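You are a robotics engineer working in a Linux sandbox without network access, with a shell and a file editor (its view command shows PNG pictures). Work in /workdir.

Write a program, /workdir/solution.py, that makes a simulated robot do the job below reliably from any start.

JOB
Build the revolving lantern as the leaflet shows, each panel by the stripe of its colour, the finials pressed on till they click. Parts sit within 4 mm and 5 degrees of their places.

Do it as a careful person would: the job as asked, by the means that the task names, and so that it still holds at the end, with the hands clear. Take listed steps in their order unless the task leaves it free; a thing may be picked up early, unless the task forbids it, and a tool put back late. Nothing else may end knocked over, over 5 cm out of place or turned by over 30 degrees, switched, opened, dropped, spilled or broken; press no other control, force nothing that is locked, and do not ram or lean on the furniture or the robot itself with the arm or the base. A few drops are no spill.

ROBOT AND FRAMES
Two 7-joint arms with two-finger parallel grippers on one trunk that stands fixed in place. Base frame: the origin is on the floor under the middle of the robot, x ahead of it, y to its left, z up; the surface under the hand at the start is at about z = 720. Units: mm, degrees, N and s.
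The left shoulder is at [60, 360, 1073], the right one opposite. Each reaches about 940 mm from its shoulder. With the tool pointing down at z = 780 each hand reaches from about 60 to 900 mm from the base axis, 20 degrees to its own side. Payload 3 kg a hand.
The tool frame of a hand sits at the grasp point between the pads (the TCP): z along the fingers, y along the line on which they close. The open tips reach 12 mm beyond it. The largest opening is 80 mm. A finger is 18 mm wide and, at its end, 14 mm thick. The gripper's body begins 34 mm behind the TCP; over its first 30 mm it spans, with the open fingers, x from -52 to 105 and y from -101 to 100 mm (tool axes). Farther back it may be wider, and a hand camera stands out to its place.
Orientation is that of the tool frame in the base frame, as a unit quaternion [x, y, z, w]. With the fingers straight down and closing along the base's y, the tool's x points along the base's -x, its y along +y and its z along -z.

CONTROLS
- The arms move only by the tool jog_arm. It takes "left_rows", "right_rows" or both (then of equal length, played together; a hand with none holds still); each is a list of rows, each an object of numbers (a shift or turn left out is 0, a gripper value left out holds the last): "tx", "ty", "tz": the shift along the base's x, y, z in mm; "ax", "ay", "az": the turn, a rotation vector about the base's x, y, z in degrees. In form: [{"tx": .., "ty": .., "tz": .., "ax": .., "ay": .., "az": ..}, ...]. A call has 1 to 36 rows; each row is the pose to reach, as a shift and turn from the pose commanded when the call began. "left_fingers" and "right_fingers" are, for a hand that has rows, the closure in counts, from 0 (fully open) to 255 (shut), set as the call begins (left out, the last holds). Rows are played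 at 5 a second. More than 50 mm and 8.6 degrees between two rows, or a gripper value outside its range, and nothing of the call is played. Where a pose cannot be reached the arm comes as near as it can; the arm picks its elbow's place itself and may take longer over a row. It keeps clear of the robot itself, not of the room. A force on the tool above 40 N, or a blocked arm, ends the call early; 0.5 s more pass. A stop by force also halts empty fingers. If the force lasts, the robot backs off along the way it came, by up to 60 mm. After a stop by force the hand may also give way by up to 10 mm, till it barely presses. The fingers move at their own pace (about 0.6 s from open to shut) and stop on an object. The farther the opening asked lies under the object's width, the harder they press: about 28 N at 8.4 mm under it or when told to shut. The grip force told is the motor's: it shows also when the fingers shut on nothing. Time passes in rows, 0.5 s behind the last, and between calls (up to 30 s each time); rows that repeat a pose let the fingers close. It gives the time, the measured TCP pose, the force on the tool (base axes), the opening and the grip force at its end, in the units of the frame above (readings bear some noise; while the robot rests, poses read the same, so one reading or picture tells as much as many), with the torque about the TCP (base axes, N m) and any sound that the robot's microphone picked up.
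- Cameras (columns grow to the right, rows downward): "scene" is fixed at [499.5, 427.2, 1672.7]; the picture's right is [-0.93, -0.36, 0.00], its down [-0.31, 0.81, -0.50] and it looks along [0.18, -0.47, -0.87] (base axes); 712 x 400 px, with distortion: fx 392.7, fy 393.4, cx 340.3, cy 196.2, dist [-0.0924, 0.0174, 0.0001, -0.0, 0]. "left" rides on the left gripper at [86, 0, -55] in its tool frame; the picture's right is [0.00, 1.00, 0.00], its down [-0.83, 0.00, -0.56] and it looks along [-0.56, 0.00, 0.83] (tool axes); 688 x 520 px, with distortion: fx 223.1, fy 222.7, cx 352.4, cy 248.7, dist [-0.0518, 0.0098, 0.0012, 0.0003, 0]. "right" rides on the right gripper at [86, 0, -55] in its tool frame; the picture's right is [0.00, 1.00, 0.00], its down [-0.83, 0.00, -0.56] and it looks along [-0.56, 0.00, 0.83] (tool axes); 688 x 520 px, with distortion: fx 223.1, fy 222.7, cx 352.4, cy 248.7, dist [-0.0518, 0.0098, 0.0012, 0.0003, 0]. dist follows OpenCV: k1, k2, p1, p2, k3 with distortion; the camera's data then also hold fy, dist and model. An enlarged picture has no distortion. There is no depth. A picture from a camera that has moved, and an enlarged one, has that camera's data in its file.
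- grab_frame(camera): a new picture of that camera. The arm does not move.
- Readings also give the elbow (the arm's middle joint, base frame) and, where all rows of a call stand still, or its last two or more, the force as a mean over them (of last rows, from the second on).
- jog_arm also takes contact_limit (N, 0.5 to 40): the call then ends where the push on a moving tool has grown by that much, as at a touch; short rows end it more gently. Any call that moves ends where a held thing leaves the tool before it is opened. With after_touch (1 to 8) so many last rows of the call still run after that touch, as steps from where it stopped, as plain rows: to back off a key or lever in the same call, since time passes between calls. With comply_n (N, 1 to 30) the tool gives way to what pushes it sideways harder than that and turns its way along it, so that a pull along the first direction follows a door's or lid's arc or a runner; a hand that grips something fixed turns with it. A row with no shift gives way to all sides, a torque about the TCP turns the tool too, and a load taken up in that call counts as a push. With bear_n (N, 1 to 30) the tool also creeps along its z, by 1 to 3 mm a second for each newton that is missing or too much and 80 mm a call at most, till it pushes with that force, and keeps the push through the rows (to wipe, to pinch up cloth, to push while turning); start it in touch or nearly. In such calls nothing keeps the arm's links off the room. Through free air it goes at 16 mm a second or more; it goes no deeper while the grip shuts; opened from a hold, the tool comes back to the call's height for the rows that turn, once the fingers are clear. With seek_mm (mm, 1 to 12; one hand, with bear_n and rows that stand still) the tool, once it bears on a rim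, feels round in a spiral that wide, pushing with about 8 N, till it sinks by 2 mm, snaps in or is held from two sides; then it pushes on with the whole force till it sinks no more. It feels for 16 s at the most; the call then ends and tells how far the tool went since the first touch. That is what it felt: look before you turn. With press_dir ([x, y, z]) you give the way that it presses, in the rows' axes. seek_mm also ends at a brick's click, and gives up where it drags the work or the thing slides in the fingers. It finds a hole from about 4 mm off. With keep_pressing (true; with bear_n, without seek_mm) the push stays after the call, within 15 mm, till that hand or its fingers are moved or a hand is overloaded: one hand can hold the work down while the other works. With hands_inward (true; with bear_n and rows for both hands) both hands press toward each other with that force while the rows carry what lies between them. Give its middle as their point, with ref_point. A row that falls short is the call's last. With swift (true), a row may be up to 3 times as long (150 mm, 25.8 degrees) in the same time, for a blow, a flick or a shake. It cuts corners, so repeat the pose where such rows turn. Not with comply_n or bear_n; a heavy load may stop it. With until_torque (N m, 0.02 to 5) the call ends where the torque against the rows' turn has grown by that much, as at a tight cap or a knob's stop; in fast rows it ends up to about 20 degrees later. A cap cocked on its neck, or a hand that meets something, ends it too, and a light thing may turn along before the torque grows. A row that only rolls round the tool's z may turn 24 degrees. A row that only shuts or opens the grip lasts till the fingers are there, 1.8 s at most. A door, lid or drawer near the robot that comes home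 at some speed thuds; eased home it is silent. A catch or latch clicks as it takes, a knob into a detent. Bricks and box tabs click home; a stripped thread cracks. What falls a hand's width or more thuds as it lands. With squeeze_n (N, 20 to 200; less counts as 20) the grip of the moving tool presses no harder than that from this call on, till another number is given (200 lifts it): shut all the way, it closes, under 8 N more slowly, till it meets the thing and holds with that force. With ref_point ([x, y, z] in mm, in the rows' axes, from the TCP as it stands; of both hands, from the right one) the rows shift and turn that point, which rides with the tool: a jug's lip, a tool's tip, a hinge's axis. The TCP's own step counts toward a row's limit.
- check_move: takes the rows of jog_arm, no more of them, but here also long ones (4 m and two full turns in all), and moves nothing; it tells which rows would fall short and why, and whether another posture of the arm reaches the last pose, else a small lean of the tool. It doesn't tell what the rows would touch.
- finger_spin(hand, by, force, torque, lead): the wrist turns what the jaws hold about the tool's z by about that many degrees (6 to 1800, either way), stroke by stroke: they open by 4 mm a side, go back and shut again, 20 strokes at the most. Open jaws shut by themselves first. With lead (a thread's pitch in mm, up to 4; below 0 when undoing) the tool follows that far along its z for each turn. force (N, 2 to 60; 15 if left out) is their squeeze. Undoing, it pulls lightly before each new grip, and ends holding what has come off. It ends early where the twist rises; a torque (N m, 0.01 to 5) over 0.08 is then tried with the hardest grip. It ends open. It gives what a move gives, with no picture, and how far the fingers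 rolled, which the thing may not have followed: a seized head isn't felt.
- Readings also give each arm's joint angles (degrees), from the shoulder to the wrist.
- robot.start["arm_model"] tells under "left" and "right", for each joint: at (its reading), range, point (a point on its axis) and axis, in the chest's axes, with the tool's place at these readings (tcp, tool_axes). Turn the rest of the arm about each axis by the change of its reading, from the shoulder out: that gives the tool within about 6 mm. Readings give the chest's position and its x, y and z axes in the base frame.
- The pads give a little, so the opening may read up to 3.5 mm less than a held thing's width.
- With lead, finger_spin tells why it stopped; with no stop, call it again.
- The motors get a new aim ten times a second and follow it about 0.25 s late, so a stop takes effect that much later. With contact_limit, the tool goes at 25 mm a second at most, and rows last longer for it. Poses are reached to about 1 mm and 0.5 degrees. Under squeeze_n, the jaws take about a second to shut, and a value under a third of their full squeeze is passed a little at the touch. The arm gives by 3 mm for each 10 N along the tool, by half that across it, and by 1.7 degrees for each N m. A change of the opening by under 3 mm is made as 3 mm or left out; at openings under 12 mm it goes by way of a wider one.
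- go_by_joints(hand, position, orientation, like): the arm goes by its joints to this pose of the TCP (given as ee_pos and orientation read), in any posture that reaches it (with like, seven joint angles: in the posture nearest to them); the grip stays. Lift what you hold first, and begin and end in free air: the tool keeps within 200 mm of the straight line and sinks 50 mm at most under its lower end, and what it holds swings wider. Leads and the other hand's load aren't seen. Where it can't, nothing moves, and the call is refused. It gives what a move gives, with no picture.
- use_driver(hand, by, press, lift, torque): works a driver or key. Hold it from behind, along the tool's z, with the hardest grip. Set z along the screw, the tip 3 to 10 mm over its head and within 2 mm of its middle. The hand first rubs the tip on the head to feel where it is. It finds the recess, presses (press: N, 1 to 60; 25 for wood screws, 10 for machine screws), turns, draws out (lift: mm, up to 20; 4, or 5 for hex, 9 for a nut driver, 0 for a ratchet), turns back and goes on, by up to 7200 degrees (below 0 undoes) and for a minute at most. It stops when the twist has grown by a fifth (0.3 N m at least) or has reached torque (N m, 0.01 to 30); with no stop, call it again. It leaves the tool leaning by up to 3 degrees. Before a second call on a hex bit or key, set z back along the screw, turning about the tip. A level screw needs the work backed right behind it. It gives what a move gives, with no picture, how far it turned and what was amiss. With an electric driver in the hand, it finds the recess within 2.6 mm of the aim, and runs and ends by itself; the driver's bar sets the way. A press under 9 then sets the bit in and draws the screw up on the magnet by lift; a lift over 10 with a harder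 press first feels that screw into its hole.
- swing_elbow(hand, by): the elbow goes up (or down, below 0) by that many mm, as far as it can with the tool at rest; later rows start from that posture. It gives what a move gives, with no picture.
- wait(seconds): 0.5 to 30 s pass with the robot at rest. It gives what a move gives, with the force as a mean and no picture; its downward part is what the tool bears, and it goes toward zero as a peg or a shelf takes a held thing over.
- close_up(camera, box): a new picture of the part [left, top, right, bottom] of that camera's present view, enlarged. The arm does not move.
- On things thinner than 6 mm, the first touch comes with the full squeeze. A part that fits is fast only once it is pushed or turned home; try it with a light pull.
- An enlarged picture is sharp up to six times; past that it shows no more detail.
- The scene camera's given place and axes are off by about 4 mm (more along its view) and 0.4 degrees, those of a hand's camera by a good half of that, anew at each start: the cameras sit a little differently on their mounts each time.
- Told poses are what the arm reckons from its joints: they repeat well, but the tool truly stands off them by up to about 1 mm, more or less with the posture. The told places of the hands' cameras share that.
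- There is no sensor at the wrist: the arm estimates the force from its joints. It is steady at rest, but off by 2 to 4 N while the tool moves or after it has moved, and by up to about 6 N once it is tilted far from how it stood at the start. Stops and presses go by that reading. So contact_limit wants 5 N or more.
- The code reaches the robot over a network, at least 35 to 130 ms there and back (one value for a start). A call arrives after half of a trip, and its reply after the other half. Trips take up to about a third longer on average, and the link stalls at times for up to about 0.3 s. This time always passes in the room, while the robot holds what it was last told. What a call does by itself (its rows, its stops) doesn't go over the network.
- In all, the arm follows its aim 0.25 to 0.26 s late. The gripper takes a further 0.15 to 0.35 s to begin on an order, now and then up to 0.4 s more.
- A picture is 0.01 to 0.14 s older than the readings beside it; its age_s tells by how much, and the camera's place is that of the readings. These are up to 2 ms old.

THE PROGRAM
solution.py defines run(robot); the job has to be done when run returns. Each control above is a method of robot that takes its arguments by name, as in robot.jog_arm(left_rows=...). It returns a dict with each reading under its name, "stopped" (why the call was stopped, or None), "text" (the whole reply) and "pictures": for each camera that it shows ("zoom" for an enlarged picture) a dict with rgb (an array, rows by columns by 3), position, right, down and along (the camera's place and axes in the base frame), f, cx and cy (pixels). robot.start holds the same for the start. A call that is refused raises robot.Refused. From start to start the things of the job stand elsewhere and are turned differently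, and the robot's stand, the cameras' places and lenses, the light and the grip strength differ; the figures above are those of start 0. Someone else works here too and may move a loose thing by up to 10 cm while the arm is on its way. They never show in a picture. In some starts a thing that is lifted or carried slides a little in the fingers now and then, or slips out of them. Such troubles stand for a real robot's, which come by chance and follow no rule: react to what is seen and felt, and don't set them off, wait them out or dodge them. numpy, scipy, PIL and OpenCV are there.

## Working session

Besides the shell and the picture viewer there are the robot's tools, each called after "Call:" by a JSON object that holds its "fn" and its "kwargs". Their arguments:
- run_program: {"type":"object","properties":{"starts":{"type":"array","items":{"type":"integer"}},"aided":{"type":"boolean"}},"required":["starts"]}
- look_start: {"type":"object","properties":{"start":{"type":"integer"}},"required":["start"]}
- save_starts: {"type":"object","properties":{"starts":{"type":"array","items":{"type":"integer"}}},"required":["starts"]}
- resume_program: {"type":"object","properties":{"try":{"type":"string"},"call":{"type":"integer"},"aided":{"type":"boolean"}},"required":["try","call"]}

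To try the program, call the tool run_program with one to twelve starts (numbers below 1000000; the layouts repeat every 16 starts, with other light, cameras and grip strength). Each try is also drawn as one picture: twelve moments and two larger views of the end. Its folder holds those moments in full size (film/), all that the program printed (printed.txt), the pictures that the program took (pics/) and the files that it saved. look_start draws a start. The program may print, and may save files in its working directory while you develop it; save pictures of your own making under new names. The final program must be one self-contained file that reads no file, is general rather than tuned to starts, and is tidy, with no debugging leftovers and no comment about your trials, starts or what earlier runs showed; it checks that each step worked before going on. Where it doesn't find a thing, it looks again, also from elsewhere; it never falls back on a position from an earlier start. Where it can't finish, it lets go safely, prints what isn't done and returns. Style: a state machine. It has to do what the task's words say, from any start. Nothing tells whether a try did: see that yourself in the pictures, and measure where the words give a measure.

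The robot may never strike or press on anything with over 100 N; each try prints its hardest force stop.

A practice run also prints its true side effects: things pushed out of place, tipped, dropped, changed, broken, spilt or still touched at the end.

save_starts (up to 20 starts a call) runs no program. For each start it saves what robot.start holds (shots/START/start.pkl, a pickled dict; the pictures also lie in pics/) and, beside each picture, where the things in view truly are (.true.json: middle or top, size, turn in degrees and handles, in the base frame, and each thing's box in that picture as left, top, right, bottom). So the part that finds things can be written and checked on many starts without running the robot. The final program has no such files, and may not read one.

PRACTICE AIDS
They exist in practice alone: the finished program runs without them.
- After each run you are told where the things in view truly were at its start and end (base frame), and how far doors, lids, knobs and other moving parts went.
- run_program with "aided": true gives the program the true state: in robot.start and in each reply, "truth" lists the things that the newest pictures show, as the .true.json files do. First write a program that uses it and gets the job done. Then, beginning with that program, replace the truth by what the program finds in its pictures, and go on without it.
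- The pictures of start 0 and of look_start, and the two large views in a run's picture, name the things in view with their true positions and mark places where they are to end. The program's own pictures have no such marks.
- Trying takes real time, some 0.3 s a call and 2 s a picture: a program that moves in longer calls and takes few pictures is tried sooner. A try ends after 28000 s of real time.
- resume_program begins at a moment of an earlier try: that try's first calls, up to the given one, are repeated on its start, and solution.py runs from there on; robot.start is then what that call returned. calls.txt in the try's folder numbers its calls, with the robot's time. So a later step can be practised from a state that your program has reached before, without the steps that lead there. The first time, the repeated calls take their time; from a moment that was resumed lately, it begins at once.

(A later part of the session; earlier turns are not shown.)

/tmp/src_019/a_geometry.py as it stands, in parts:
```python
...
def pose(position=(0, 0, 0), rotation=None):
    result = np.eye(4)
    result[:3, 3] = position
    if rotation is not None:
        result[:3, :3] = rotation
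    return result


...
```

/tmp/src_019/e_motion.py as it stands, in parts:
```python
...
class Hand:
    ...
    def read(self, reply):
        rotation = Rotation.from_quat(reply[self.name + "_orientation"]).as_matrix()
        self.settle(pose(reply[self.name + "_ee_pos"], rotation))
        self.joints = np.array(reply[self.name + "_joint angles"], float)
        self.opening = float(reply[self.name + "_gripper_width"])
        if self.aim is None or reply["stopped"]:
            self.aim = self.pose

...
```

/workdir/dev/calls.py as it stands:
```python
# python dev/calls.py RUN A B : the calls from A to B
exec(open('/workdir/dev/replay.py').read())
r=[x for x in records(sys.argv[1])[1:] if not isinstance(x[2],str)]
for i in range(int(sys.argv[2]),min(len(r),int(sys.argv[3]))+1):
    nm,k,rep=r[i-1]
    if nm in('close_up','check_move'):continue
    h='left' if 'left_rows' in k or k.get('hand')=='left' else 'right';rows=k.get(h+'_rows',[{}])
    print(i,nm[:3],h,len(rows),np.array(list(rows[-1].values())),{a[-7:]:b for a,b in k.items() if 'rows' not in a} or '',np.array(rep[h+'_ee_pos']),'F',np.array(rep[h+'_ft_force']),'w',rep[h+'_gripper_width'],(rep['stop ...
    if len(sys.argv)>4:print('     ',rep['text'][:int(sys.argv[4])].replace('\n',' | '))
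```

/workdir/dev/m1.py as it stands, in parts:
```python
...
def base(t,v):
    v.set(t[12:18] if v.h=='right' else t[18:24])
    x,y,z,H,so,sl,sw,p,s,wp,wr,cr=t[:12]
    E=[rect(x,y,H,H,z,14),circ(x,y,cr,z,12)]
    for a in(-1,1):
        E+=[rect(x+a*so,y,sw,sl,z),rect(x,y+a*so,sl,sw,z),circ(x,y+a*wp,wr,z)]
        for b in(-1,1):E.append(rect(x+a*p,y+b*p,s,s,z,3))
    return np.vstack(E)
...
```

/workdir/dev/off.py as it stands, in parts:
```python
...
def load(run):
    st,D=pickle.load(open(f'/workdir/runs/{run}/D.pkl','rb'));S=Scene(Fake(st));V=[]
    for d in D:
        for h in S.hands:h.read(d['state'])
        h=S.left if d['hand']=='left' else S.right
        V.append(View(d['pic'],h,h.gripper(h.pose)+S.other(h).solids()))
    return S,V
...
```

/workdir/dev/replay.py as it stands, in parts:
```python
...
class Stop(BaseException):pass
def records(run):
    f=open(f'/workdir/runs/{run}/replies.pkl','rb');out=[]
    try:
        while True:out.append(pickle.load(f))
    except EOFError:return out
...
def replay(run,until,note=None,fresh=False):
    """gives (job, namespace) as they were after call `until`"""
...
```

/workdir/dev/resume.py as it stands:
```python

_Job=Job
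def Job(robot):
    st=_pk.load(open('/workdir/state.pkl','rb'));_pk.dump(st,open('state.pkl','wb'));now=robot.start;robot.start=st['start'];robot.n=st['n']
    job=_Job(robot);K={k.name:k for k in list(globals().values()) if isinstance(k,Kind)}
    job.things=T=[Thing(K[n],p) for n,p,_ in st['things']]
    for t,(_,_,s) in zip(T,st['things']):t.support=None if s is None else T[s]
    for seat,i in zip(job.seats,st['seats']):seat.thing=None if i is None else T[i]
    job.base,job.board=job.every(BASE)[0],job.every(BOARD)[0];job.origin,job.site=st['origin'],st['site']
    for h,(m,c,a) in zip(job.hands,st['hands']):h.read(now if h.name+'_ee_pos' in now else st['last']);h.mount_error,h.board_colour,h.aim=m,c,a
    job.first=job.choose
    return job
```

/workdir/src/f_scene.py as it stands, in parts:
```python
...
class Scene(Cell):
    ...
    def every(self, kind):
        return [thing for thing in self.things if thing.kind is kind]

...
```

View /tmp/m.png

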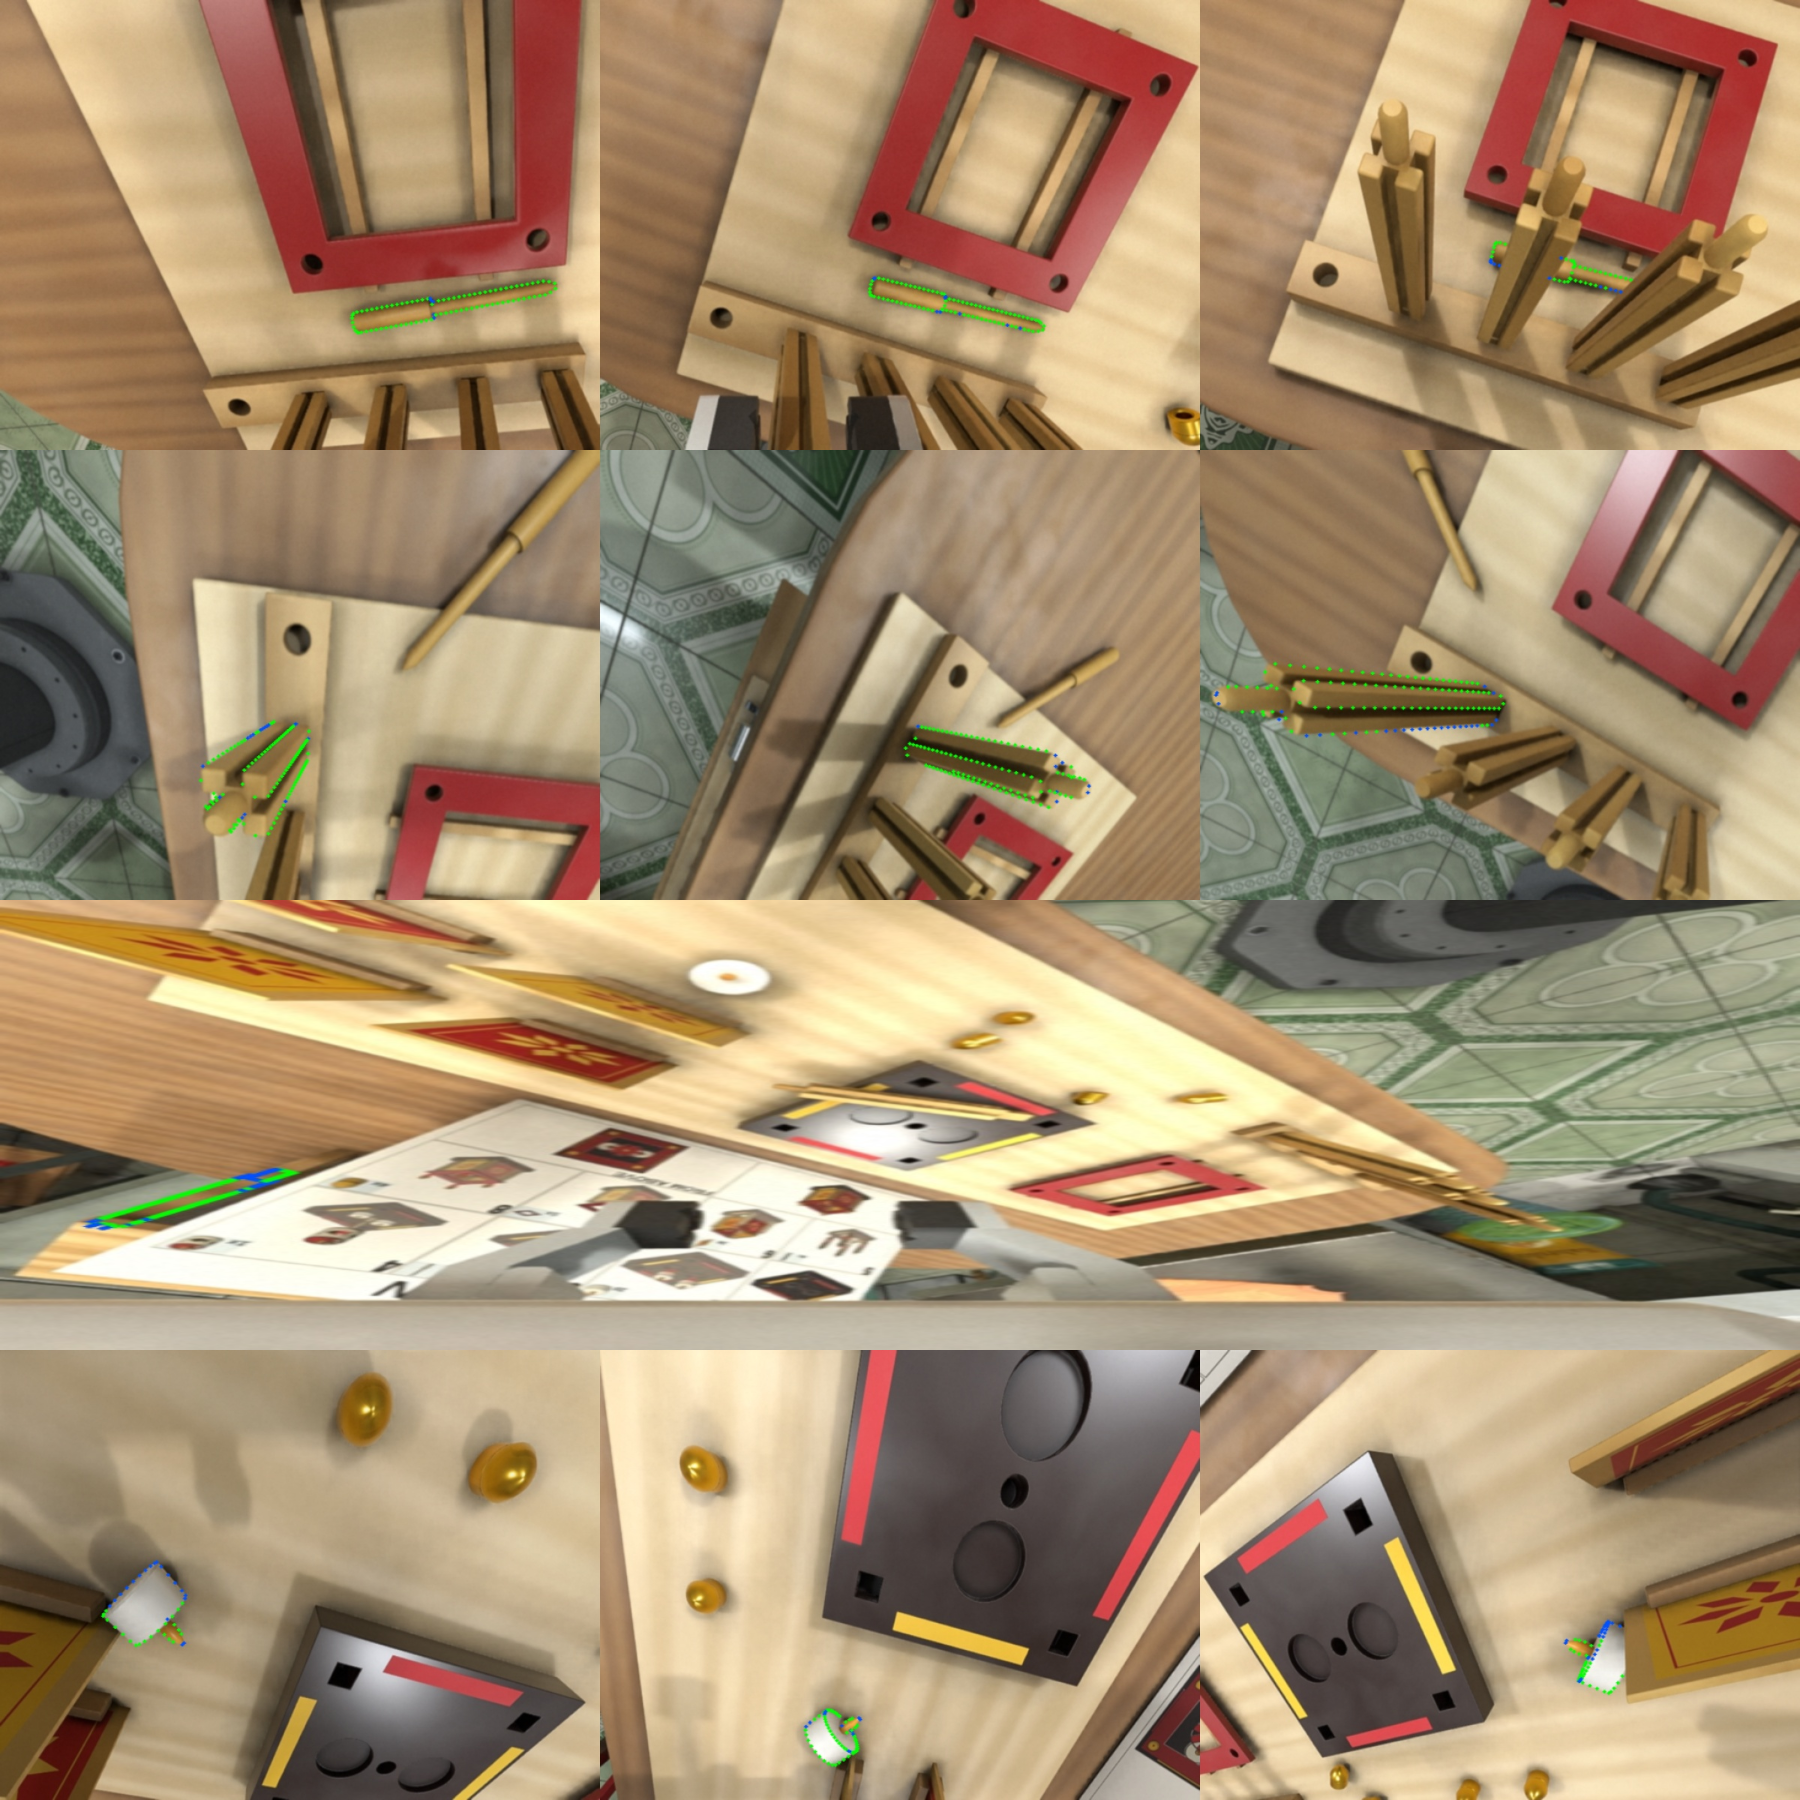

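```bash
cd /workdir && for s in 110 108; do echo == $s; grep -v "^#[0-9]* find " runs/021_start$s/log.txt | cut -c1-170 | tail -22 | head -18; done; grep "find " runs/021_start110/log.txt | tail -30 | cut -c1-130
```

```text
== 110
#90 PRINT Trouble: no post can be brought to its place.
#90 recover
#90 unblock
#90 PRINT Trouble: no post can be brought to its place.
#90 recover
#90 unblock
#90 PRINT Trouble: no post can be brought to its place.
#90 recover
#90 unblock
#90 PRINT Trouble: no post can be brought to its place.
#90 recover
#90 unblock
#90 PRINT Trouble: no post can be brought to its place.
#90 recover
#90 unblock
#90 PRINT Trouble: no post can be brought to its place.
#90 recover
#90 unblock
== 108
#69 PRINT Trouble: no spindle can be brought to its place.
#69 recover
#69 unblock
#69 PRINT Trouble: no spindle can be brought to its place.
#69 recover
#69 unblock
#69 PRINT Trouble: no spindle can be brought to its place.
#69 recover
#69 unblock
#69 PRINT Trouble: no spindle can be brought to its place.
#69 recover
#69 unblock
#69 PRINT Trouble: no spindle can be brought to its place.
#69 recover
#69 unblock
#69 PRINT Trouble: no spindle can be brought to its place.
#69 recover
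#69 unblock
#30 find crown [811.5  89.8 743.1] tilt 0 score 0.87 quality 0.76
#30 find carousel [ 590.2 -439.   761.6] tilt 19 score 0.74 quality 0.61
#30 find post [666.  120.  810.8] tilt 0 score 0.79 quality 0.71
#30 find post [665.5  19.5 810.5] tilt 0 score 0.77 quality 0.69
#30 find post [665.5  69.8 810.7] tilt 0 score 0.75 quality 0.69
#30 find post [666.2 170.2 810.8] tilt 0 score 0.73 quality 0.72
#30 find spindle [666.8 219.5 790.3] tilt 0 score 0.87 quality 0.71
#30 find tea light [ 693.6 -625.6  735.8] tilt 0 score 0.82 quality 0.76
#30 find tea light [ 718.9 -401.8  748. ] tilt 0 score 0.77 quality 0.62
#30 find finial [ 661.  -270.1  743.5] tilt 0 score 0.92 quality 0.86
#30 find finial [ 707.6 -134.6  740.2] tilt 86 score 0.78 quality 0.81
#30 find finial [ 694.8 -259.8  739.9] tilt 87 score 0.73 quality 0.81
#30 find finial [661.6 -85.4 739.7] tilt 90 score 0.71 quality 0.74
#50 find post [-61.2  34.8 274.8] tilt 1 quality 0.00
#50 find post [-10.9 -89.8  67.3] tilt 2 score 0.42 quality 0.15
#50 find post [ 29.7 -71.6   5.6] tilt 104 score 0.29 quality 0.08
#50 find post [ 34.4 -80.5   4.9] tilt 108 score 0.24 quality 0.06
#50 find post [ 23.8 -55.2   7.2] tilt 99 score 0.23 quality 0.00
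#50 find post [-68.6 -79.    0.7] tilt 84 score 0.23 quality 0.06
#59 find post [-58.2  34.7 274.8] tilt 1 quality 0.19
#59 find post [-26.2 239.8  -2.2] tilt 90 score 0.34 quality 0.00
#59 find post [-115.5  233.9   35.9] tilt 123 score 0.33 quality 0.15
#59 find post [ -7.3 -79.3 107. ] tilt 0 score 0.32 quality 0.19
#71 find post [-62.2  34.2 274.4] tilt 0 quality 0.13
#71 find post [-22.  -54.1  67.8] tilt 124 score 0.33 quality 0.19
#71 find post [-13.3 -81.   43.3] tilt 69 score 0.31 quality 0.20
#71 find post [-28.1 -37.8  67.9] tilt 119 score 0.29 quality 0.19
#71 find post [-25.3 231.    6.8] tilt 92 score 0.29 quality 0.12
#82 find post [-64.8  36.5 275. ] tilt 1 quality 0.09
#82 find post [ 438.8 -268.5   82. ] tilt 59 score 0.67 quality 0.48
```

```bash
cd /workdir && grep -v "^#[0-9]* \(find\|around\) " runs/021_start107/log.txt | cut -c1-190 | tail -60; cat dev/s1.py dev/grab.py
```

```text
#89 grip width 18.60 off [0.7 0.2 0.3]
#90 PRINT RECOVERED 1
#92 PRINT Trouble: DROP 2 at [-183.   69.  160.].
#92 recover
#103 found post [-144.    92.7   13.6] tilt 96
#111 elbow by 36.17 left 6.44
#124 found finial [-104.6   78.4    6.5] tilt 89
#133 elbow by 37.32 left 7.93
#144 found finial [-211.  -191.1   -5.4] tilt 97
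#144 unblock
#144 task yellow panel [ -44.9 -223.3   58.3] tilt 1 right c3.9 to [ -16.1 -309.8    1. ] tilt 12 z [ -0.2  -0.  -10. ] [ 2.1 -0.  -9.8] t=278 real=572 cpu=128
#148 confirm quality 0.50 moved [ 0.7  1.8 -0.9]
#150 grip width 2.50 off [0.5 0.4 0.1]
#167 found red panel [ -50.  -358.2   54.8] tilt 4
#172 elbow by 20.35 left 4.24
#177 found yellow panel [ -31.2 -309.8   57.7] tilt 16
#177 task post [-144.    92.7   13.6] tilt 96 right c16.2 to [-58.2 -57.8   8. ] tilt 1 z [ 1.4 -4.9 -8.6] [ 0.1  9.  -4.3] t=344 real=644 cpu=139
#179 confirm quality 0.64 moved [-2.1 -4.   0.2]
#179 task post [-146.1   88.7   13.9] tilt 96 right c16.2 to [-58.2 -57.8   8. ] tilt 1 z [ 1.4 -4.9 -8.6] [ 0.1  9.  -4.3] t=353 real=653 cpu=140
#181 confirm quality 0.68 moved [0.3 0.5 0.8]
#183 grip width 18.60 off [ 0.2  0.2 -0. ]
#184 PRINT RECOVERED 2
#186 PRINT Trouble: DROP 3 at [-161.   36.  127.].
#186 recover
#197 found post [-188.2   47.3    7.2] tilt 90
#206 unblock
#206 task post [-188.2   47.3    7.2] tilt 90 left c15.3 to [-102.3  124.6   10.6] tilt 90 z [ -0.   0. -10.] [  0.  -0. -10.] t=397 real=721 cpu=155
#210 confirm quality 0.60 moved [-1.4 -3.1  1.8]
#210 task post [-189.6   44.2    9. ] tilt 90 right c11.0 to [-58.2 -57.8   8. ] tilt 1 z [ 2.7 -5.9 -7.6] [ 0.1  7.6 -6.5] t=416 real=733 cpu=156
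#213 confirm quality 0.16 moved [ 0.8  0.6 -0.3]
#222 found post [-130.1  -32.4    6.9] tilt 90
#222 unblock
#222 task post [-130.1  -32.4    6.9] tilt 90 left c15.7 to [-102.3  124.6   10.6] tilt 90 z [ -0.  -0. -10.] [  0.  -0. -10.] t=436 real=772 cpu=171
#225 elbow by 32.57 left 5.28
#227 confirm quality 0.25 moved [ 0.7  1.3 -0.3]
#238 found post [-134.2  -29.3    6.9] tilt 90
#238 unblock
#238 task post [-134.2  -29.3    6.9] tilt 90 right c18.2 to [-102.3  124.6   10.6] tilt 90 z [ -0.3  -0.1 -10. ] [  0.  -0. -10.] t=486 real=828 cpu=187
#241 confirm quality 0.57 moved [ 0.1 -1.5  0.7]
#243 grip width 18.60 off [-0.   0.3  0.4]
#250 aside post [-178.3  123.4   10.6] tilt 90 q 0.57 off [ 3.1 -1.1 -0.4]
#250 task post [-178.3  123.4   10.6] tilt 90 left c5.0 to [-58.2 -57.8   8. ] tilt 1 z [ 7.6  0.  -6.5] [ 0.  -6.5 -7.6] t=524 real=858 cpu=188
#255 confirm quality 0.68 moved [-2.   3.  -0.7]
#255 task post [-180.3  126.3    9.9] tilt 89 left c5.0 to [-58.2 -57.8   8. ] tilt 1 z [ 7.6  0.  -6.5] [ 0.  -6.5 -7.6] t=538 real=871 cpu=189
#257 confirm quality 0.67 moved [-0.3 -0.2 -0. ]
#259 grip width 18.60 off [ 0.2  0.1 -0.5]
#260 PRINT RECOVERED 3
#262 elbow by 37.26 left 4.94
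#266 gauge q 0.76 fq 0.75 own [ 0.3 -2.   0.4 -1.2  0.3 -1.3] whole [-4.4  2.2 -0.9  0.3]
#269 gauge q 0.73 fq 0.76 own [ 0.6 -0.  -0.3 -0.6 -0.1 -0.8] whole [-0.   0.1  0.1 -0. ]
#272 lined off [ 0.4 -0.3  1.1] turn [-0.4  0.1  0.1]
#275 gauge q 0.72 fq 0.75 own [-0.  -0.4  0.  -0.8  0.3 -0.8] whole [-0.1  0.1  0.2 -0. ]
#275 enter depth 5.83 F [-2.8  1.2  1.3]
#277 lower left [-0.2 -0.  -0. ]
#281 gauge q 0.75 fq 0.77 own [ 1.3  2.4 -1.4 -0.3 -0.1  0.8] whole [ 0.4  0.1  0.2 -0. ]
#281 inspect off 2.04 turned 1.85 at [-57.4 -57.3   6. ]
#281 push_back
#281 finish
#283 PRINT The lantern is built.
end t=577 real=943 cpu=191
exec(open('/workdir/dev/off.py').read())
def scene(p):
    D=pickle.load(open(p,'rb'));J=Job(Fake(D['start']));K={k.name:k for k in list(globals().values()) if isinstance(k,Kind)}
    J.things=[Thing(K[n],q) for n,q in D['things']];J.base,J.board=J.every(BASE)[0],J.every(BOARD)[0];V=[]
    for h,(m,c) in zip(J.hands,D['hands']):h.mount_error,h.board_colour=m,c
    for d in D['views']:
        v=View.__new__(View);vars(v).update(d);v.hand=getattr(J,d['hand']);v.blockers=[Solid(*s) for s in d['blockers']];V.append(v)
    return J,V,Thing(K[D['lost'][0]],D['lost'][1])
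if __name__=='__main__':
  ims=[]
  for p in sys.argv[1:]:
    J,V,t=scene(p);J.note=lambda w,th,**k:print('  ',th.middle(),'tilt %.0f'%tilt_of(th.pose),th.pose[:3,2]*10,{a:round(b,2) for a,b in k.items()});t0=time.time()
    near,q=J.identify(t.kind,t.pose,V,True);J.note('',near,q=q);c=t.middle()[:2]
    f=[near] if q>.5 else J.find(t.kind,1,V,(c-130,c+130),[BOARD_TOP,TABLE_TOP,760],True);print(p,len(V),'%.0f s'%(time.time()-t0))
    if f:ims+=[overlay(v,f,J.solids()+f[0].solids(),f[0],440) for v in (f[0].views*3)[:3]]
  sheet(ims,'m0.jpg',3)
# python dev/grab.py RUN CALL.. : saves things and the views of the seeks that end at these calls
exec(open('/workdir/dev/replay.py').read())
run=sys.argv[1];calls=list(map(int,sys.argv[2:]));done=set()
def note(self,what,thing=None,**k):
    n=self.robot.n
    if what=='find' and n in calls and n not in done:
        done.add(n);f=sys._getframe(1)
        while f.f_code.co_name!='seek':f=f.f_back
        L=f.f_locals;t=L['thing']
        sol=lambda s:(s.frame,s.half,s.is_round)
        pickle.dump(dict(start=self.robot.start,things=[(x.kind.name,x.pose) for x in self.things],lost=(t.kind.name,t.pose),
          hands=[(h.mount_error,h.board_colour) for h in self.hands],views=[dict(vars(v),hand=v.hand.name,blockers=list(map(sol,v.blockers))) for v in L['views']]),open(f'/workdir/runs/{run}/seek{n}.pkl','wb'))
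        if n==max(calls):raise Stop()
replay(run,10**6,note)
```

```bash
cd /workdir && grep -v "^#[0-9]* \(find\) " runs/021_start107/log.txt | cut -c1-190 | head -50; python - <<'E'
exec(open('/workdir/dev/replay.py').read())
r=records('021_start107')[1:]
n=0
for nm,k,rep in r:
    if isinstance(rep,str):continue
    n+=1
    if 'left_ft_force' in rep:
        f=[np.array(rep[h+'_ft_force']) for h in('left','right')]
        if max(map(np.linalg.norm,f))>7 or rep.get('stopped') or rep.get('heard'):print(n,nm,f,rep['left_ee_pos'],rep['right_ee_pos'],rep.get('stopped'),rep.get('heard'))
E
ls runs/021_start107 runs/021_start107/film
```

```text
#28 PRINT TEST post
#28 task post [-147.8  202.3   79.2] tilt 0 right c1.4 to [-58.2 -57.8   8. ] tilt 1 z [  0.1  -0.  -10. ] [  0.1  -0.1 -10. ] t=30 real=81 cpu=12
#32 confirm quality 0.44 moved [ 1.7 -1.   0.5]
#34 grip width 21.70 off [ 0.9 -0.5  0.3]
   #35 jog_arm stopped=stopped in row 2 (right hand): the force on the tool changed by as muc heard=None
#37 PRINT Trouble: DROP 1 at [-87.  51. 145.].
#37 recover
   #39 jog_arm stopped=None heard=thud
#47 found post [-181.3   69.1    4.8] tilt 90
#54 elbow by 39.07 left 6.19
#57 around crown [ -1.5 275.4  11. ] tilt 1 q 0.69 n 2
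#57 around post [-146.6  254.7   78.8] tilt 1 q 0.78 n 2
#57 around post [-181.3   70.8    5.5] tilt 90 q 0.63 n 2
#57 around tea light [ -62.4 -118.8   15.5] tilt 1 q 0.77 n 2
#57 around tea light [-216.8   38.4    6.1] tilt 33 q 0.04 n 2
#57 around finial [-149.7  -87.    11.8] tilt 0 q 0.87 n 2
#57 around finial [-151.3   30.7   11.9] tilt 1 q 0.81 n 2
#57 around finial [-116.1   83.6    7.9] tilt 87 q 0.03 n 2
#57 around finial [-118.4   19.3    7.8] tilt 89 q 0.84 n 2
#75 found tea light [-476.2   46.1   -0.4] tilt 170
#84 found finial [-129.7  101.    14.9] tilt 39
#84 task post [-181.3   69.1    4.8] tilt 90 right c6.7 to [-58.2 -57.8   8. ] tilt 1 z [ 5.8 -2.8 -7.7] [ 7.7 -0.1 -6.4] t=149 real=362 cpu=66
#86 elbow by 20.99 left 5.37
#87 confirm quality 0.58 moved [ 1.1 -1.4  1.2]
#89 grip width 18.60 off [0.7 0.2 0.3]
#90 PRINT RECOVERED 1
#92 PRINT Trouble: DROP 2 at [-183.   69.  160.].
#92 recover
#103 found post [-144.    92.7   13.6] tilt 96
#111 elbow by 36.17 left 6.44
#114 around post [-137.7  299.    79.3] tilt 0 q 0.42 n 2
#114 around post [-146.3  251.8   78.7] tilt 0 q 0.61 n 2
#114 around post [-148.8   93.8   13.9] tilt 96 q 0.56 n 2
#114 around finial [-154.4  -87.1   10.9] tilt 0 q 0.66 n 2
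#114 around finial [-149.7   35.9   13.5] tilt 3 q 0.04 n 2
#114 around finial [-121.4   15.1    9.4] tilt 88 q 0.43 n 2
#114 around finial [-130.2  102.1   14.9] tilt 39 q 0.02 n 2
#124 found finial [-104.6   78.4    6.5] tilt 89
#133 elbow by 37.32 left 7.93
#144 found finial [-211.  -191.1   -5.4] tilt 97
#144 unblock
#144 task yellow panel [ -44.9 -223.3   58.3] tilt 1 right c3.9 to [ -16.1 -309.8    1. ] tilt 12 z [ -0.2  -0.  -10. ] [ 2.1 -0.  -9.8] t=278 real=572 cpu=128
#148 confirm quality 0.50 moved [ 0.7  1.8 -0.9]
#150 grip width 2.50 off [0.5 0.4 0.1]
#167 found red panel [ -50.  -358.2   54.8] tilt 4
#172 elbow by 20.35 left 4.24
#177 found yellow panel [ -31.2 -309.8   57.7] tilt 16
#177 task post [-144.    92.7   13.6] tilt 96 right c16.2 to [-58.2 -57.8   8. ] tilt 1 z [ 1.4 -4.9 -8.6] [ 0.1  9.  -4.3] t=344 real=644 cpu=139
#179 confirm quality 0.64 moved [-2.1 -4.   0.2]
#179 task post [-146.1   88.7   13.9] tilt 96 right c16.2 to [-58.2 -57.8   8. ] tilt 1 z [ 1.4 -4.9 -8.6] [ 0.1  9.  -4.3] t=353 real=653 cpu=140
35 jog_arm [array([-1.9,  0.4,  1.9]), array([-1.2, -2.3, -0.1])] [420.2, 469.5, 1120.2] [614.2, 116.3, 864.1] stopped in row 2 (right hand): the force on the tool changed by as much as was asked; the commanded pose now lies on the row's line, as far along as the tool got None
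39 jog_arm [array([-1.4, -0.5,  1.6]), array([-0.6, -2.2, -1.5])] [420.3, 469.6, 1120.1] [674.0, -31.8, 938.4] None thud
runs/021_start107:
calls.txt
film
film.png
log.txt
ov
pics
printed.txt
replies.pkl
solution.py

runs/021_start107/film:
00_0s.png
01_19s.png
02_51s.png
03_85s.png
04_130s.png
05_168s.png
06_211s.png
07_274s.png
08_329s.png
09_416s.png
10_508s.png
11_577s.png
```

```bash
cd /workdir && python dev/calls.py 021_start107 28 38 200; grep "find post" runs/021_start107/log.txt | head; python - <<'E'
import cv2,numpy as np
a=cv2.imread('/workdir/runs/021_start107/ov/032_confirm.jpg');b=cv2.imread('/workdir/runs/021_start107/ov/047_found.jpg')[:,:800]
cv2.imwrite('/tmp/m.png',np.hstack([a,b]))
E
```

```text
29 jog left 22 [-244.7  305.4   20.9  -28.8   -2.6  161.5]  [ 434.1  465.3 1120.9] F [-1.5 -0.2  0.8] w 80.0  
      time_s: 45.4 | left_ee_pos: [434.1, 465.3, 1120.9] | left_orientation: [0.063, 0.998, 0.012, 0.0] | left_ft_force: [-1.5, -0.2, 0.8] | left_ft_torque: [0.08, -0.2, -0.13] | left_gripper_width: 80.0 | left_gripper
30 jog left 2 [-14.    4.5  -1.6  -1.6   0.1   7.3]  [ 420.4  469.5 1120.3] F [-0.6 -1.   1.2] w 80.0  
      time_s: 46.3 | left_ee_pos: [420.4, 469.5, 1120.3] | left_orientation: [0.001, 1.0, -0.002, -0.001] | left_ft_force: [-0.6, -1.0, 1.2] | left_ft_torque: [0.1, -0.24, -0.05] | left_gripper_width: 80.0 | left_gripp
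31 jog right 19 [ 191.8  588.  -218.1   -0.5   -0.3  112.9] {'fingers': 143} [612.  118.3 901.9] F [ 0.9 -1.7 -0.4] w 34.7  
      time_s: 50.8 | left_ee_pos: [420.0, 469.8, 1120.2] | left_orientation: [0.001, 1.0, -0.002, -0.002] | left_ft_force: [-2.4, 0.1, 1.4] | left_ft_torque: [0.0, -0.24, 0.06] | left_gripper_width: 80.0 | left_gripper
33 jog right 7 [  2.2  -0.9 -39.5  -0.    0.2   1.8] {'t_limit': 8.0} [614.3 117.  862.8] F [-0.7 -0.3 -0.5] w 34.7  
      time_s: 53.2 | left_ee_pos: [420.2, 469.6, 1120.2] | left_orientation: [0.002, 1.0, -0.002, -0.002] | left_ft_force: [-2.1, 0.2, 1.8] | left_ft_torque: [0.0, -0.21, 0.05] | left_gripper_width: 80.0 | left_gripper
34 jog right 1 [0. 0. 0. 0. 0. 0.] {'fingers': 255} [614.9 116.7 862.7] F [ 1.  -0.3 -0.6] w 21.7  
      time_s: 54.3 | left_ee_pos: [420.2, 469.5, 1120.2] | left_orientation: [0.002, 1.0, -0.002, -0.002] | left_ft_force: [-2.3, 0.3, 1.7] | left_mean force: [-2.17, 0.32, 1.63] | left_ft_torque: [-0.02, -0.23, 0.05
35 jog right 5 [-0.1 -0.1 40.   0.   0.   0. ] {'t_limit': 14.0} [614.2 116.3 864.1] F [-1.2 -2.3 -0.1] w 21.1 row 2 (right hand): the force on the tool changed 
      time_s: 55.5 | left_ee_pos: [420.2, 469.5, 1120.2] | left_orientation: [0.002, 1.0, -0.002, -0.002] | left_ft_force: [-1.9, 0.4, 1.9] | left_ft_torque: [-0.07, -0.2, -0.01] | left_gripper_width: 80.0 | left_gripp
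36 jog right 13 [  59.7 -149.1   64.8   -1.3   -0.7  -69.3]  [673.8 -32.3 927.8] F [ 0.2  0.  -1.6] w 18.9  
      time_s: 59.0 | left_ee_pos: [420.1, 469.5, 1120.2] | left_orientation: [0.002, 1.0, -0.002, -0.002] | left_ft_force: [-2.0, -0.1, 1.5] | left_ft_torque: [0.17, -0.22, -0.11] | left_gripper_width: 80.0 | left_grip
37 jog right 3 [0. 0. 0. 0. 0. 0.] {'fingers': 169} [673.4 -32.1 927.8] F [-0.3 -0.5 -1.1] w 26.7  
      time_s: 60.5 | left_ee_pos: [420.1, 469.6, 1120.2] | left_orientation: [0.001, 1.0, -0.002, -0.002] | left_ft_force: [-2.0, -0.1, 1.4] | left_mean force: [-1.92, -0.16, 1.46] | left_ft_torque: [0.17, -0.21, -0.
38 jog right 1 [0. 0. 0. 0. 0. 0.] {'fingers': 143} [673.4 -32.1 927.8] F [-0.4 -0.5 -1.1] w 34.7  
      time_s: 61.5 | left_ee_pos: [420.2, 469.6, 1120.2] | left_orientation: [0.002, 1.0, -0.002, -0.002] | left_ft_force: [-2.0, -0.1, 1.5] | left_mean force: [-1.93, -0.17, 1.48] | left_ft_torque: [0.18, -0.22, -0.
#28 find post [617.8 270.3 810.8] tilt 0 score 0.74 quality 0.63
#28 find post [624.  217.1 810.9] tilt 0 score 0.74 quality 0.51
#28 find post [612.5 118.1 810.9] tilt 0 score 0.73 quality 0.56
#28 find post [615.  165.6 810.4] tilt 0 score 0.72 quality 0.56
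#47 find post [-85.9  52.7 150.5] tilt 6 quality 0.04
#47 find post [-181.3   69.1    4.8] tilt 90 score 0.57 quality 0.54
#103 find post [-181.6   72.1  163.5] tilt 78 quality 0.04
#103 find post [-133.    62.3   77.2] tilt 5 score 0.74 quality 0.30
#103 find post [-144.    92.7   13.6] tilt 96 score 0.70 quality 0.68
#197 find post [-155.1   40.9  126.4] tilt 50 quality 0.15
```

View /tmp/m.png

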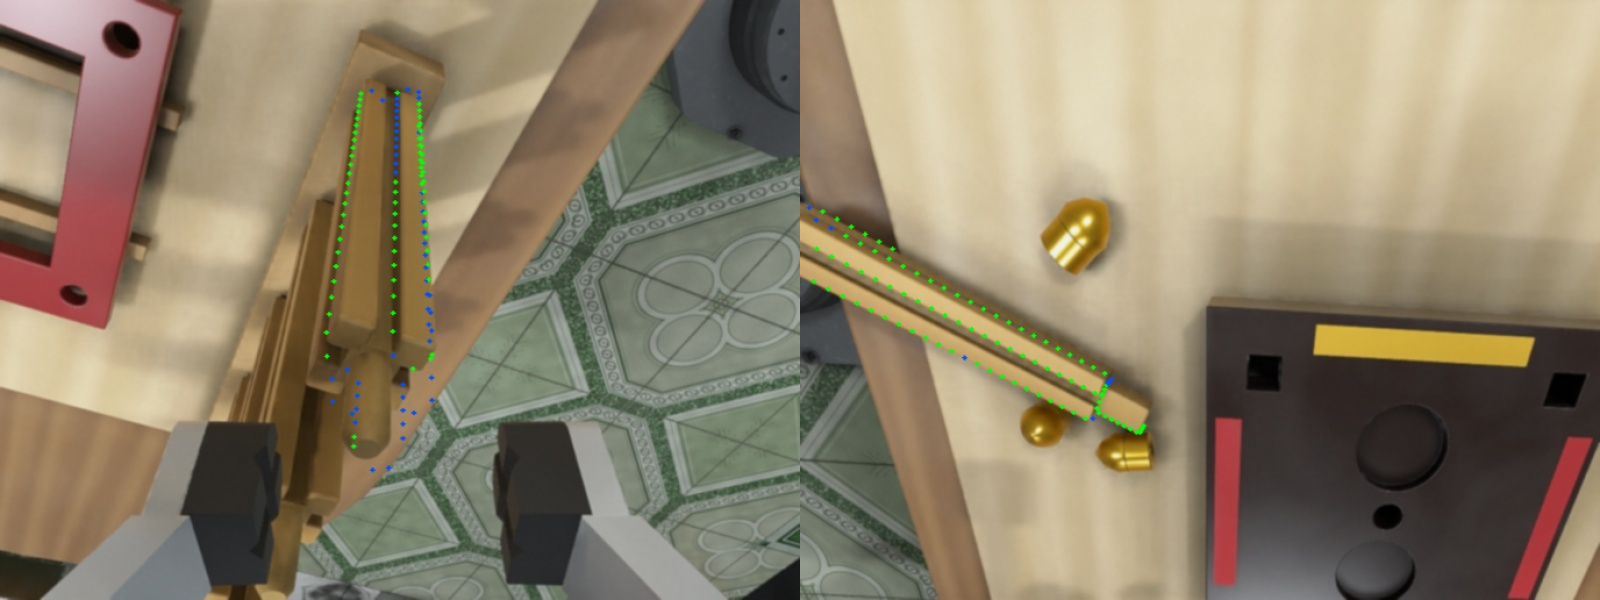

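```bash
cd /workdir && python - <<'E'
exec(open('/workdir/dev/replay.py').read())
import collections
for run in sorted(glob.glob('runs/01[6-9]*')+glob.glob('runs/02*')):
    run=run.split('/')[-1]
    if not os.path.exists(f'runs/{run}/replies.pkl'):continue
    try:r=records(run)[1:]
    except Exception as e:print(run,e);continue
    n=0
    for nm,k,rep in r:
        if isinstance(rep,str):continue
        n+=1
        if nm=='jog_arm' and rep.get('stopped') and k.get('contact_limit') in(14.0,None):
            h='left' if 'left_rows' in k else 'right';print(run,n,k.get('contact_limit'),rep[h+'_ee_pos'],rep[h+'_gripper_width'],rep['stopped'][:70])
E
python - <<'E'
import json,glob
for f in sorted(glob.glob('/workdir/shots/*/**/*scene*.true.json',recursive=True))[:20]:
    d=json.load(open(f));d=d if isinstance(d,list) else d.get('things',d)
    print(f.split('/')[3],[(t['name'][-6:],t.get('turn')) for t in d if 'post' in t['name'] or 'board' in t['name'] or 'base' in t['name']])
E
grep -h "grip width" runs/019*/log.txt runs/018*/log.txt | awk '{print int($4*2)/2}' | sort -n | uniq -c | tr '\n' ';'
```

```text
017_start24 128 None [788.6, -30.7, 774.6] 0.0 stopped in row 1 (right hand): the force on the tool passed its limit 
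018_start17 262 None [740.3, 23.9, 1065.1] 0.0 stopped in row 9 (right hand): the held thing left the tool; the comma
019_start36 197 None [665.2, -5.2, 940.1] 0.0 stopped in row 4 (right hand): the held thing left the tool; the comma
019_start37 472 14.0 [749.5, 91.6, 786.3] 15.6 stopped in row 5 (left hand): the held thing left the tool; the comman
021_start105 216 None [346.3, -884.7, 817.8] 35.4 stopped in row 2 (right hand): the force on the tool passed its limit 
021_start105 245 None [275.8, -1094.1, 854.3] 35.4 stopped in row 14 (right hand): the force on the tool passed its limit
021_start105 282 None [486.8, -830.4, 872.3] 35.4 stopped in row 8 (right hand): the force on the tool passed its limit 
021_start107 35 14.0 [614.2, 116.3, 864.1] 21.1 stopped in row 2 (right hand): the force on the tool changed by as muc
0 [('n post', None), ('n post', None), ('n post', None), ('n post', None)]
1 [('n post', None), ('n post', None), ('n post', None), ('n post', None)]
10 [('n post', None), ('n post', None), ('n post', None), ('n post', None)]
11 [('n post', None), ('n post', None), ('n post', None), ('n post', None)]
12 [('n post', None), ('n post', None), ('n post', None), ('n post', None)]
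13 [('n post', None), ('n post', None), ('n post', None), ('n post', None)]
14 [('n post', None), ('n post', None), ('n post', None), ('n post', None)]
15 [('n post', None), ('n post', None), ('n post', None), ('n post', None)]
2 [('n post', None), ('n post', None), ('n post', None), ('n post', None)]
3 [('n post', None), ('n post', None), ('n post', None), ('n post', None)]
4 [('n post', None), ('n post', None), ('n post', None), ('n post', None)]
5 [('n post', None), ('n post', None), ('n post', None), ('n post', None)]
6 [('n post', None), ('n post', None), ('n post', None), ('n post', None)]
7 [('n post', None), ('n post', None), ('n post', None), ('n post', None)]
8 [('n post', None), ('n post', None), ('n post', None), ('n post', None)]
9 [('n post', None), ('n post', None), ('n post', None), ('n post', None)]
     30 2;     22 2.5;      2 6.5;     10 7;      2 7.5;      9 11.5;      4 12;      1 15.5;     53 16;     48 16.5;      1 18;     51 18.5;      3 24;      1 24.5;     10 25;      3 25.5;      6 32.5;     24 33;
```

```bash
cd /workdir && cat > dev/y1.py <<'E'
exec(open('/workdir/dev/replay.py').read())
for run in sys.argv[2:]:
    Q={}
    def note(self,what,thing=None,**k):
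        if what=='find':Q[id(thing)]=k['quality']
        if what in('site','task'):raise Stop()
    J,G=replay(run,10**6,note,fresh=sys.argv[1]=='fresh');yo=G['yaw_of'];w=G['wrapped'];by=yo(J.board.pose)
    P=sorted(J.every(G['POST']),key=lambda t:t.pose[1,3])
    print(run,'board %.1f base %.1f'%(by,w(yo(J.base.pose)-by,180)),'posts',' '.join('%.0f/t%.1f/q%.2f'%(w(yo(t.pose)-by,90),G['tilt_of'](t.pose),Q.get(id(t),0)) for t in P),'|',' '.join('%s%.2f'%(t.kind.name[0],Q[id(t)]) for t in J.things if id(t) in Q and t not in P),flush=True)
E
(python dev/y1.py old $(cd runs; ls -d 021*) > /tmp/y1 &  python dev/y1.py old $(cd runs; ls -d 019*) > /tmp/y2; wait); cat /tmp/y1 /tmp/y2
```

```text
021_start100 board -0.1 base 0.0 posts -3/t0.1/q0.68 -1/t0.1/q0.70 -3/t0.1/q0.71 3/t0.2/q0.73 | b0.66 l0.79 r0.64 r0.58 y0.61 y0.62 c0.77 c0.67 s0.70 t0.65 t0.70 f0.81 f0.83 f0.85 f0.82
021_start101 board -0.1 base 0.1 posts -0/t0.3/q0.67 -1/t0.4/q0.67 -1/t0.2/q0.68 1/t0.3/q0.69 | b0.55 l0.82 r0.56 r0.65 y0.61 y0.54 c0.74 c0.70 s0.68 t0.73 t0.82 f0.75 f0.80 f0.78 f0.80
021_start102 board -0.2 base 0.0 posts -1/t0.2/q0.63 -0/t0.3/q0.65 -3/t0.1/q0.67 3/t0.3/q0.65 | b0.61 l0.91 r0.50 r0.52 y0.48 y0.54 c0.75 c0.69 s0.67 t0.73 t0.68 f0.87 f0.75 f0.82 f0.79
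021_start103 board -0.2 base 0.0 posts -4/t0.3/q0.67 -1/t0.1/q0.67 -4/t0.0/q0.73 2/t0.4/q0.75 | b0.74 l0.86 r0.52 r0.56 y0.55 y0.57 c0.77 c0.63 s0.70 t0.72 t0.73 f0.69 f0.85 f0.77 f0.75
021_start104 board -0.2 base 0.1 posts -2/t0.1/q0.67 -1/t0.1/q0.68 -3/t0.1/q0.69 3/t0.3/q0.72 | b0.67 l0.88 r0.59 r0.60 y0.58 y0.60 c0.78 c0.74 s0.68 t0.81 t0.81 f0.87 f0.78 f0.78 f0.86
021_start105 board -0.0 base 0.0 posts -2/t0.2/q0.62 -1/t0.4/q0.68 -3/t0.1/q0.69 2/t0.2/q0.68 | b0.62 l0.88 r0.58 r0.57 y0.56 y0.57 c0.74 c0.67 s0.66 t0.69 t0.81 f0.82 f0.76 f0.69 f0.79
021_start106 board -0.1 base 0.0 posts -1/t0.1/q0.69 -1/t0.2/q0.71 0/t0.3/q0.71 2/t0.1/q0.74 | b0.69 l0.80 r0.64 r0.59 y0.61 y0.53 c0.79 c0.72 s0.72 t0.68 t0.74 f0.85 f0.82 f0.85 f0.83
021_start107 board 0.0 base -0.2 posts 23/t0.4/q0.56 -5/t0.3/q0.56 7/t0.1/q0.51 27/t0.2/q0.63 | b0.71 l0.88 r0.52 r0.45 y0.52 y0.56 c0.63 c0.59 s0.58 t0.71 t0.48 f0.83 f0.66 f0.60 f0.64
021_start108 board 0.1 base -0.0 posts -3/t0.2/q0.60 -1/t0.1/q0.66 1/t0.5/q0.66 2/t0.1/q0.66 | b0.67 l0.81 r0.57 r0.56 y0.55 y0.54 c0.72 c0.60 s0.65 t0.78 t0.69 f0.75 f0.78 f0.72 f0.79
021_start109 board 0.0 base -0.0 posts 0/t0.0/q0.65 -2/t0.2/q0.69 -4/t0.1/q0.73 3/t0.2/q0.70 | b0.68 l0.91 r0.60 r0.59 y0.58 y0.58 c0.78 c0.72 s0.69 t0.70 t0.75 f0.90 f0.88 f0.81 f0.83
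021_start110 board -0.2 base 0.0 posts 0/t0.2/q0.69 -2/t0.4/q0.69 -3/t0.2/q0.71 2/t0.2/q0.72 | b0.57 l0.80 r0.62 r0.59 y0.58 y0.59 c0.76 c0.61 s0.71 t0.76 t0.62 f0.86 f0.81 f0.81 f0.74
021_start111 board -0.0 base 0.0 posts -1/t0.2/q0.68 -2/t0.2/q0.71 -4/t0.2/q0.73 2/t0.2/q0.72 | b0.73 l0.90 r0.61 r0.62 y0.68 y0.62 c0.79 c0.70 s0.70 t0.84 t0.67 f0.91 f0.90 f0.79 f0.80
019_start32 board -0.0 base 0.0 posts -0/t0.0/q0.66 -3/t0.0/q0.67 -3/t0.0/q0.71 2/t0.4/q0.71 | b0.76 l0.87 r0.60 r0.58 y0.55 y0.59 c0.76 c0.69 s0.69 t0.75 t0.68 f0.84 f0.81 f0.83 f0.82
019_start33 board -0.1 base 0.1 posts 1/t0.3/q0.66 -1/t0.5/q0.67 -4/t0.2/q0.70 3/t0.2/q0.68 | b0.62 l0.87 r0.58 r0.55 y0.56 y0.57 c0.77 c0.70 s0.67 t0.68 t0.75 f0.85 f0.87 f0.74 f0.86
019_start34 board -0.1 base 0.1 posts -1/t0.2/q0.68 0/t0.2/q0.71 -4/t0.1/q0.74 3/t0.3/q0.73 | b0.75 l0.85 r0.60 r0.62 y0.57 y0.59 c0.79 c0.70 s0.70 t0.70 t0.70 f0.87 f0.85 f0.85 f0.86
019_start35 board 0.0 base -0.0 posts 1/t0.1/q0.70 -2/t0.2/q0.72 -2/t0.1/q0.73 1/t0.2/q0.73 | b0.77 l0.89 r0.70 r0.60 y0.58 y0.60 c0.78 c0.69 s0.69 t0.70 t0.72 f0.87 f0.85 f0.85 f0.84
019_start36 board -0.0 base 0.0 posts -1/t0.2/q0.73 -0/t0.1/q0.73 -3/t0.5/q0.72 3/t0.4/q0.74 | b0.63 l0.47 r0.56 r0.62 r0.00 y0.55 y0.56 c0.79 c0.66 s0.74 t0.69 t0.58 f0.84 f0.86 f0.86 f0.82
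019_start37 board -0.2 base 0.1 posts 0/t0.1/q0.68 -1/t0.1/q0.69 -7/t0.2/q0.61 2/t0.2/q0.74 | b0.63 l0.80 r0.58 r0.61 y0.58 y0.56 c0.78 c0.68 s0.72 t0.72 t0.83 f0.75 f0.62 f0.76 f0.79
019_start38 board -0.1 base 0.0 posts 0/t0.0/q0.71 0/t0.0/q0.68 0/t0.4/q0.72 1/t0.2/q0.74 | b0.67 l0.89 r0.62 r0.61 y0.60 y0.59 c0.79 c0.67 s0.71 t0.73 t0.74 f0.89 f0.87 f0.88 f0.82
019_start39 board -0.0 base 0.1 posts -4/t0.1/q0.60 -0/t0.3/q0.64 -0/t0.1/q0.62 2/t0.1/q0.65 | b0.57 l0.88 r0.56 r0.51 y0.56 y0.54 c0.73 c0.62 r0.21 s0.65 t0.72 t0.73 f0.82 f0.80 f0.80 f0.65
019_start40 board -0.1 base 0.1 posts -3/t0.1/q0.64 0/t0.0/q0.70 -4/t0.2/q0.66 2/t0.2/q0.70 | b0.65 l0.89 r0.59 r0.60 y0.64 y0.51 c0.76 c0.75 s0.64 t0.81 t0.81 f0.87 f0.71 f0.74 f0.81
019_start41 board -0.1 base 0.0 posts 0/t0.0/q0.69 -0/t0.1/q0.70 -3/t0.2/q0.73 2/t0.1/q0.70 | b0.62 l0.85 r0.60 r0.58 y0.58 y0.57 c0.77 c0.65 s0.70 t0.67 t0.80 f0.86 f0.80 f0.81 f0.83
019_start42 board 0.0 base -0.0 posts -2/t0.3/q0.70 -1/t0.3/q0.71 -2/t0.0/q0.70 2/t0.2/q0.72 | b0.70 l0.81 r0.66 r0.59 y0.54 y0.58 c0.78 c0.66 s0.70 t0.70 t0.57 f0.82 f0.80 f0.78 f0.84
019_start43 board -0.3 base 0.1 posts -2/t0.3/q0.69 -1/t0.1/q0.69 -0/t0.7/q0.73 2/t0.4/q0.74 | b0.64 l0.87 r0.58 r0.62 y0.59 y0.58 c0.78 c0.74 s0.70 t0.73 t0.78 f0.91 f0.86 f0.83 f0.85
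```

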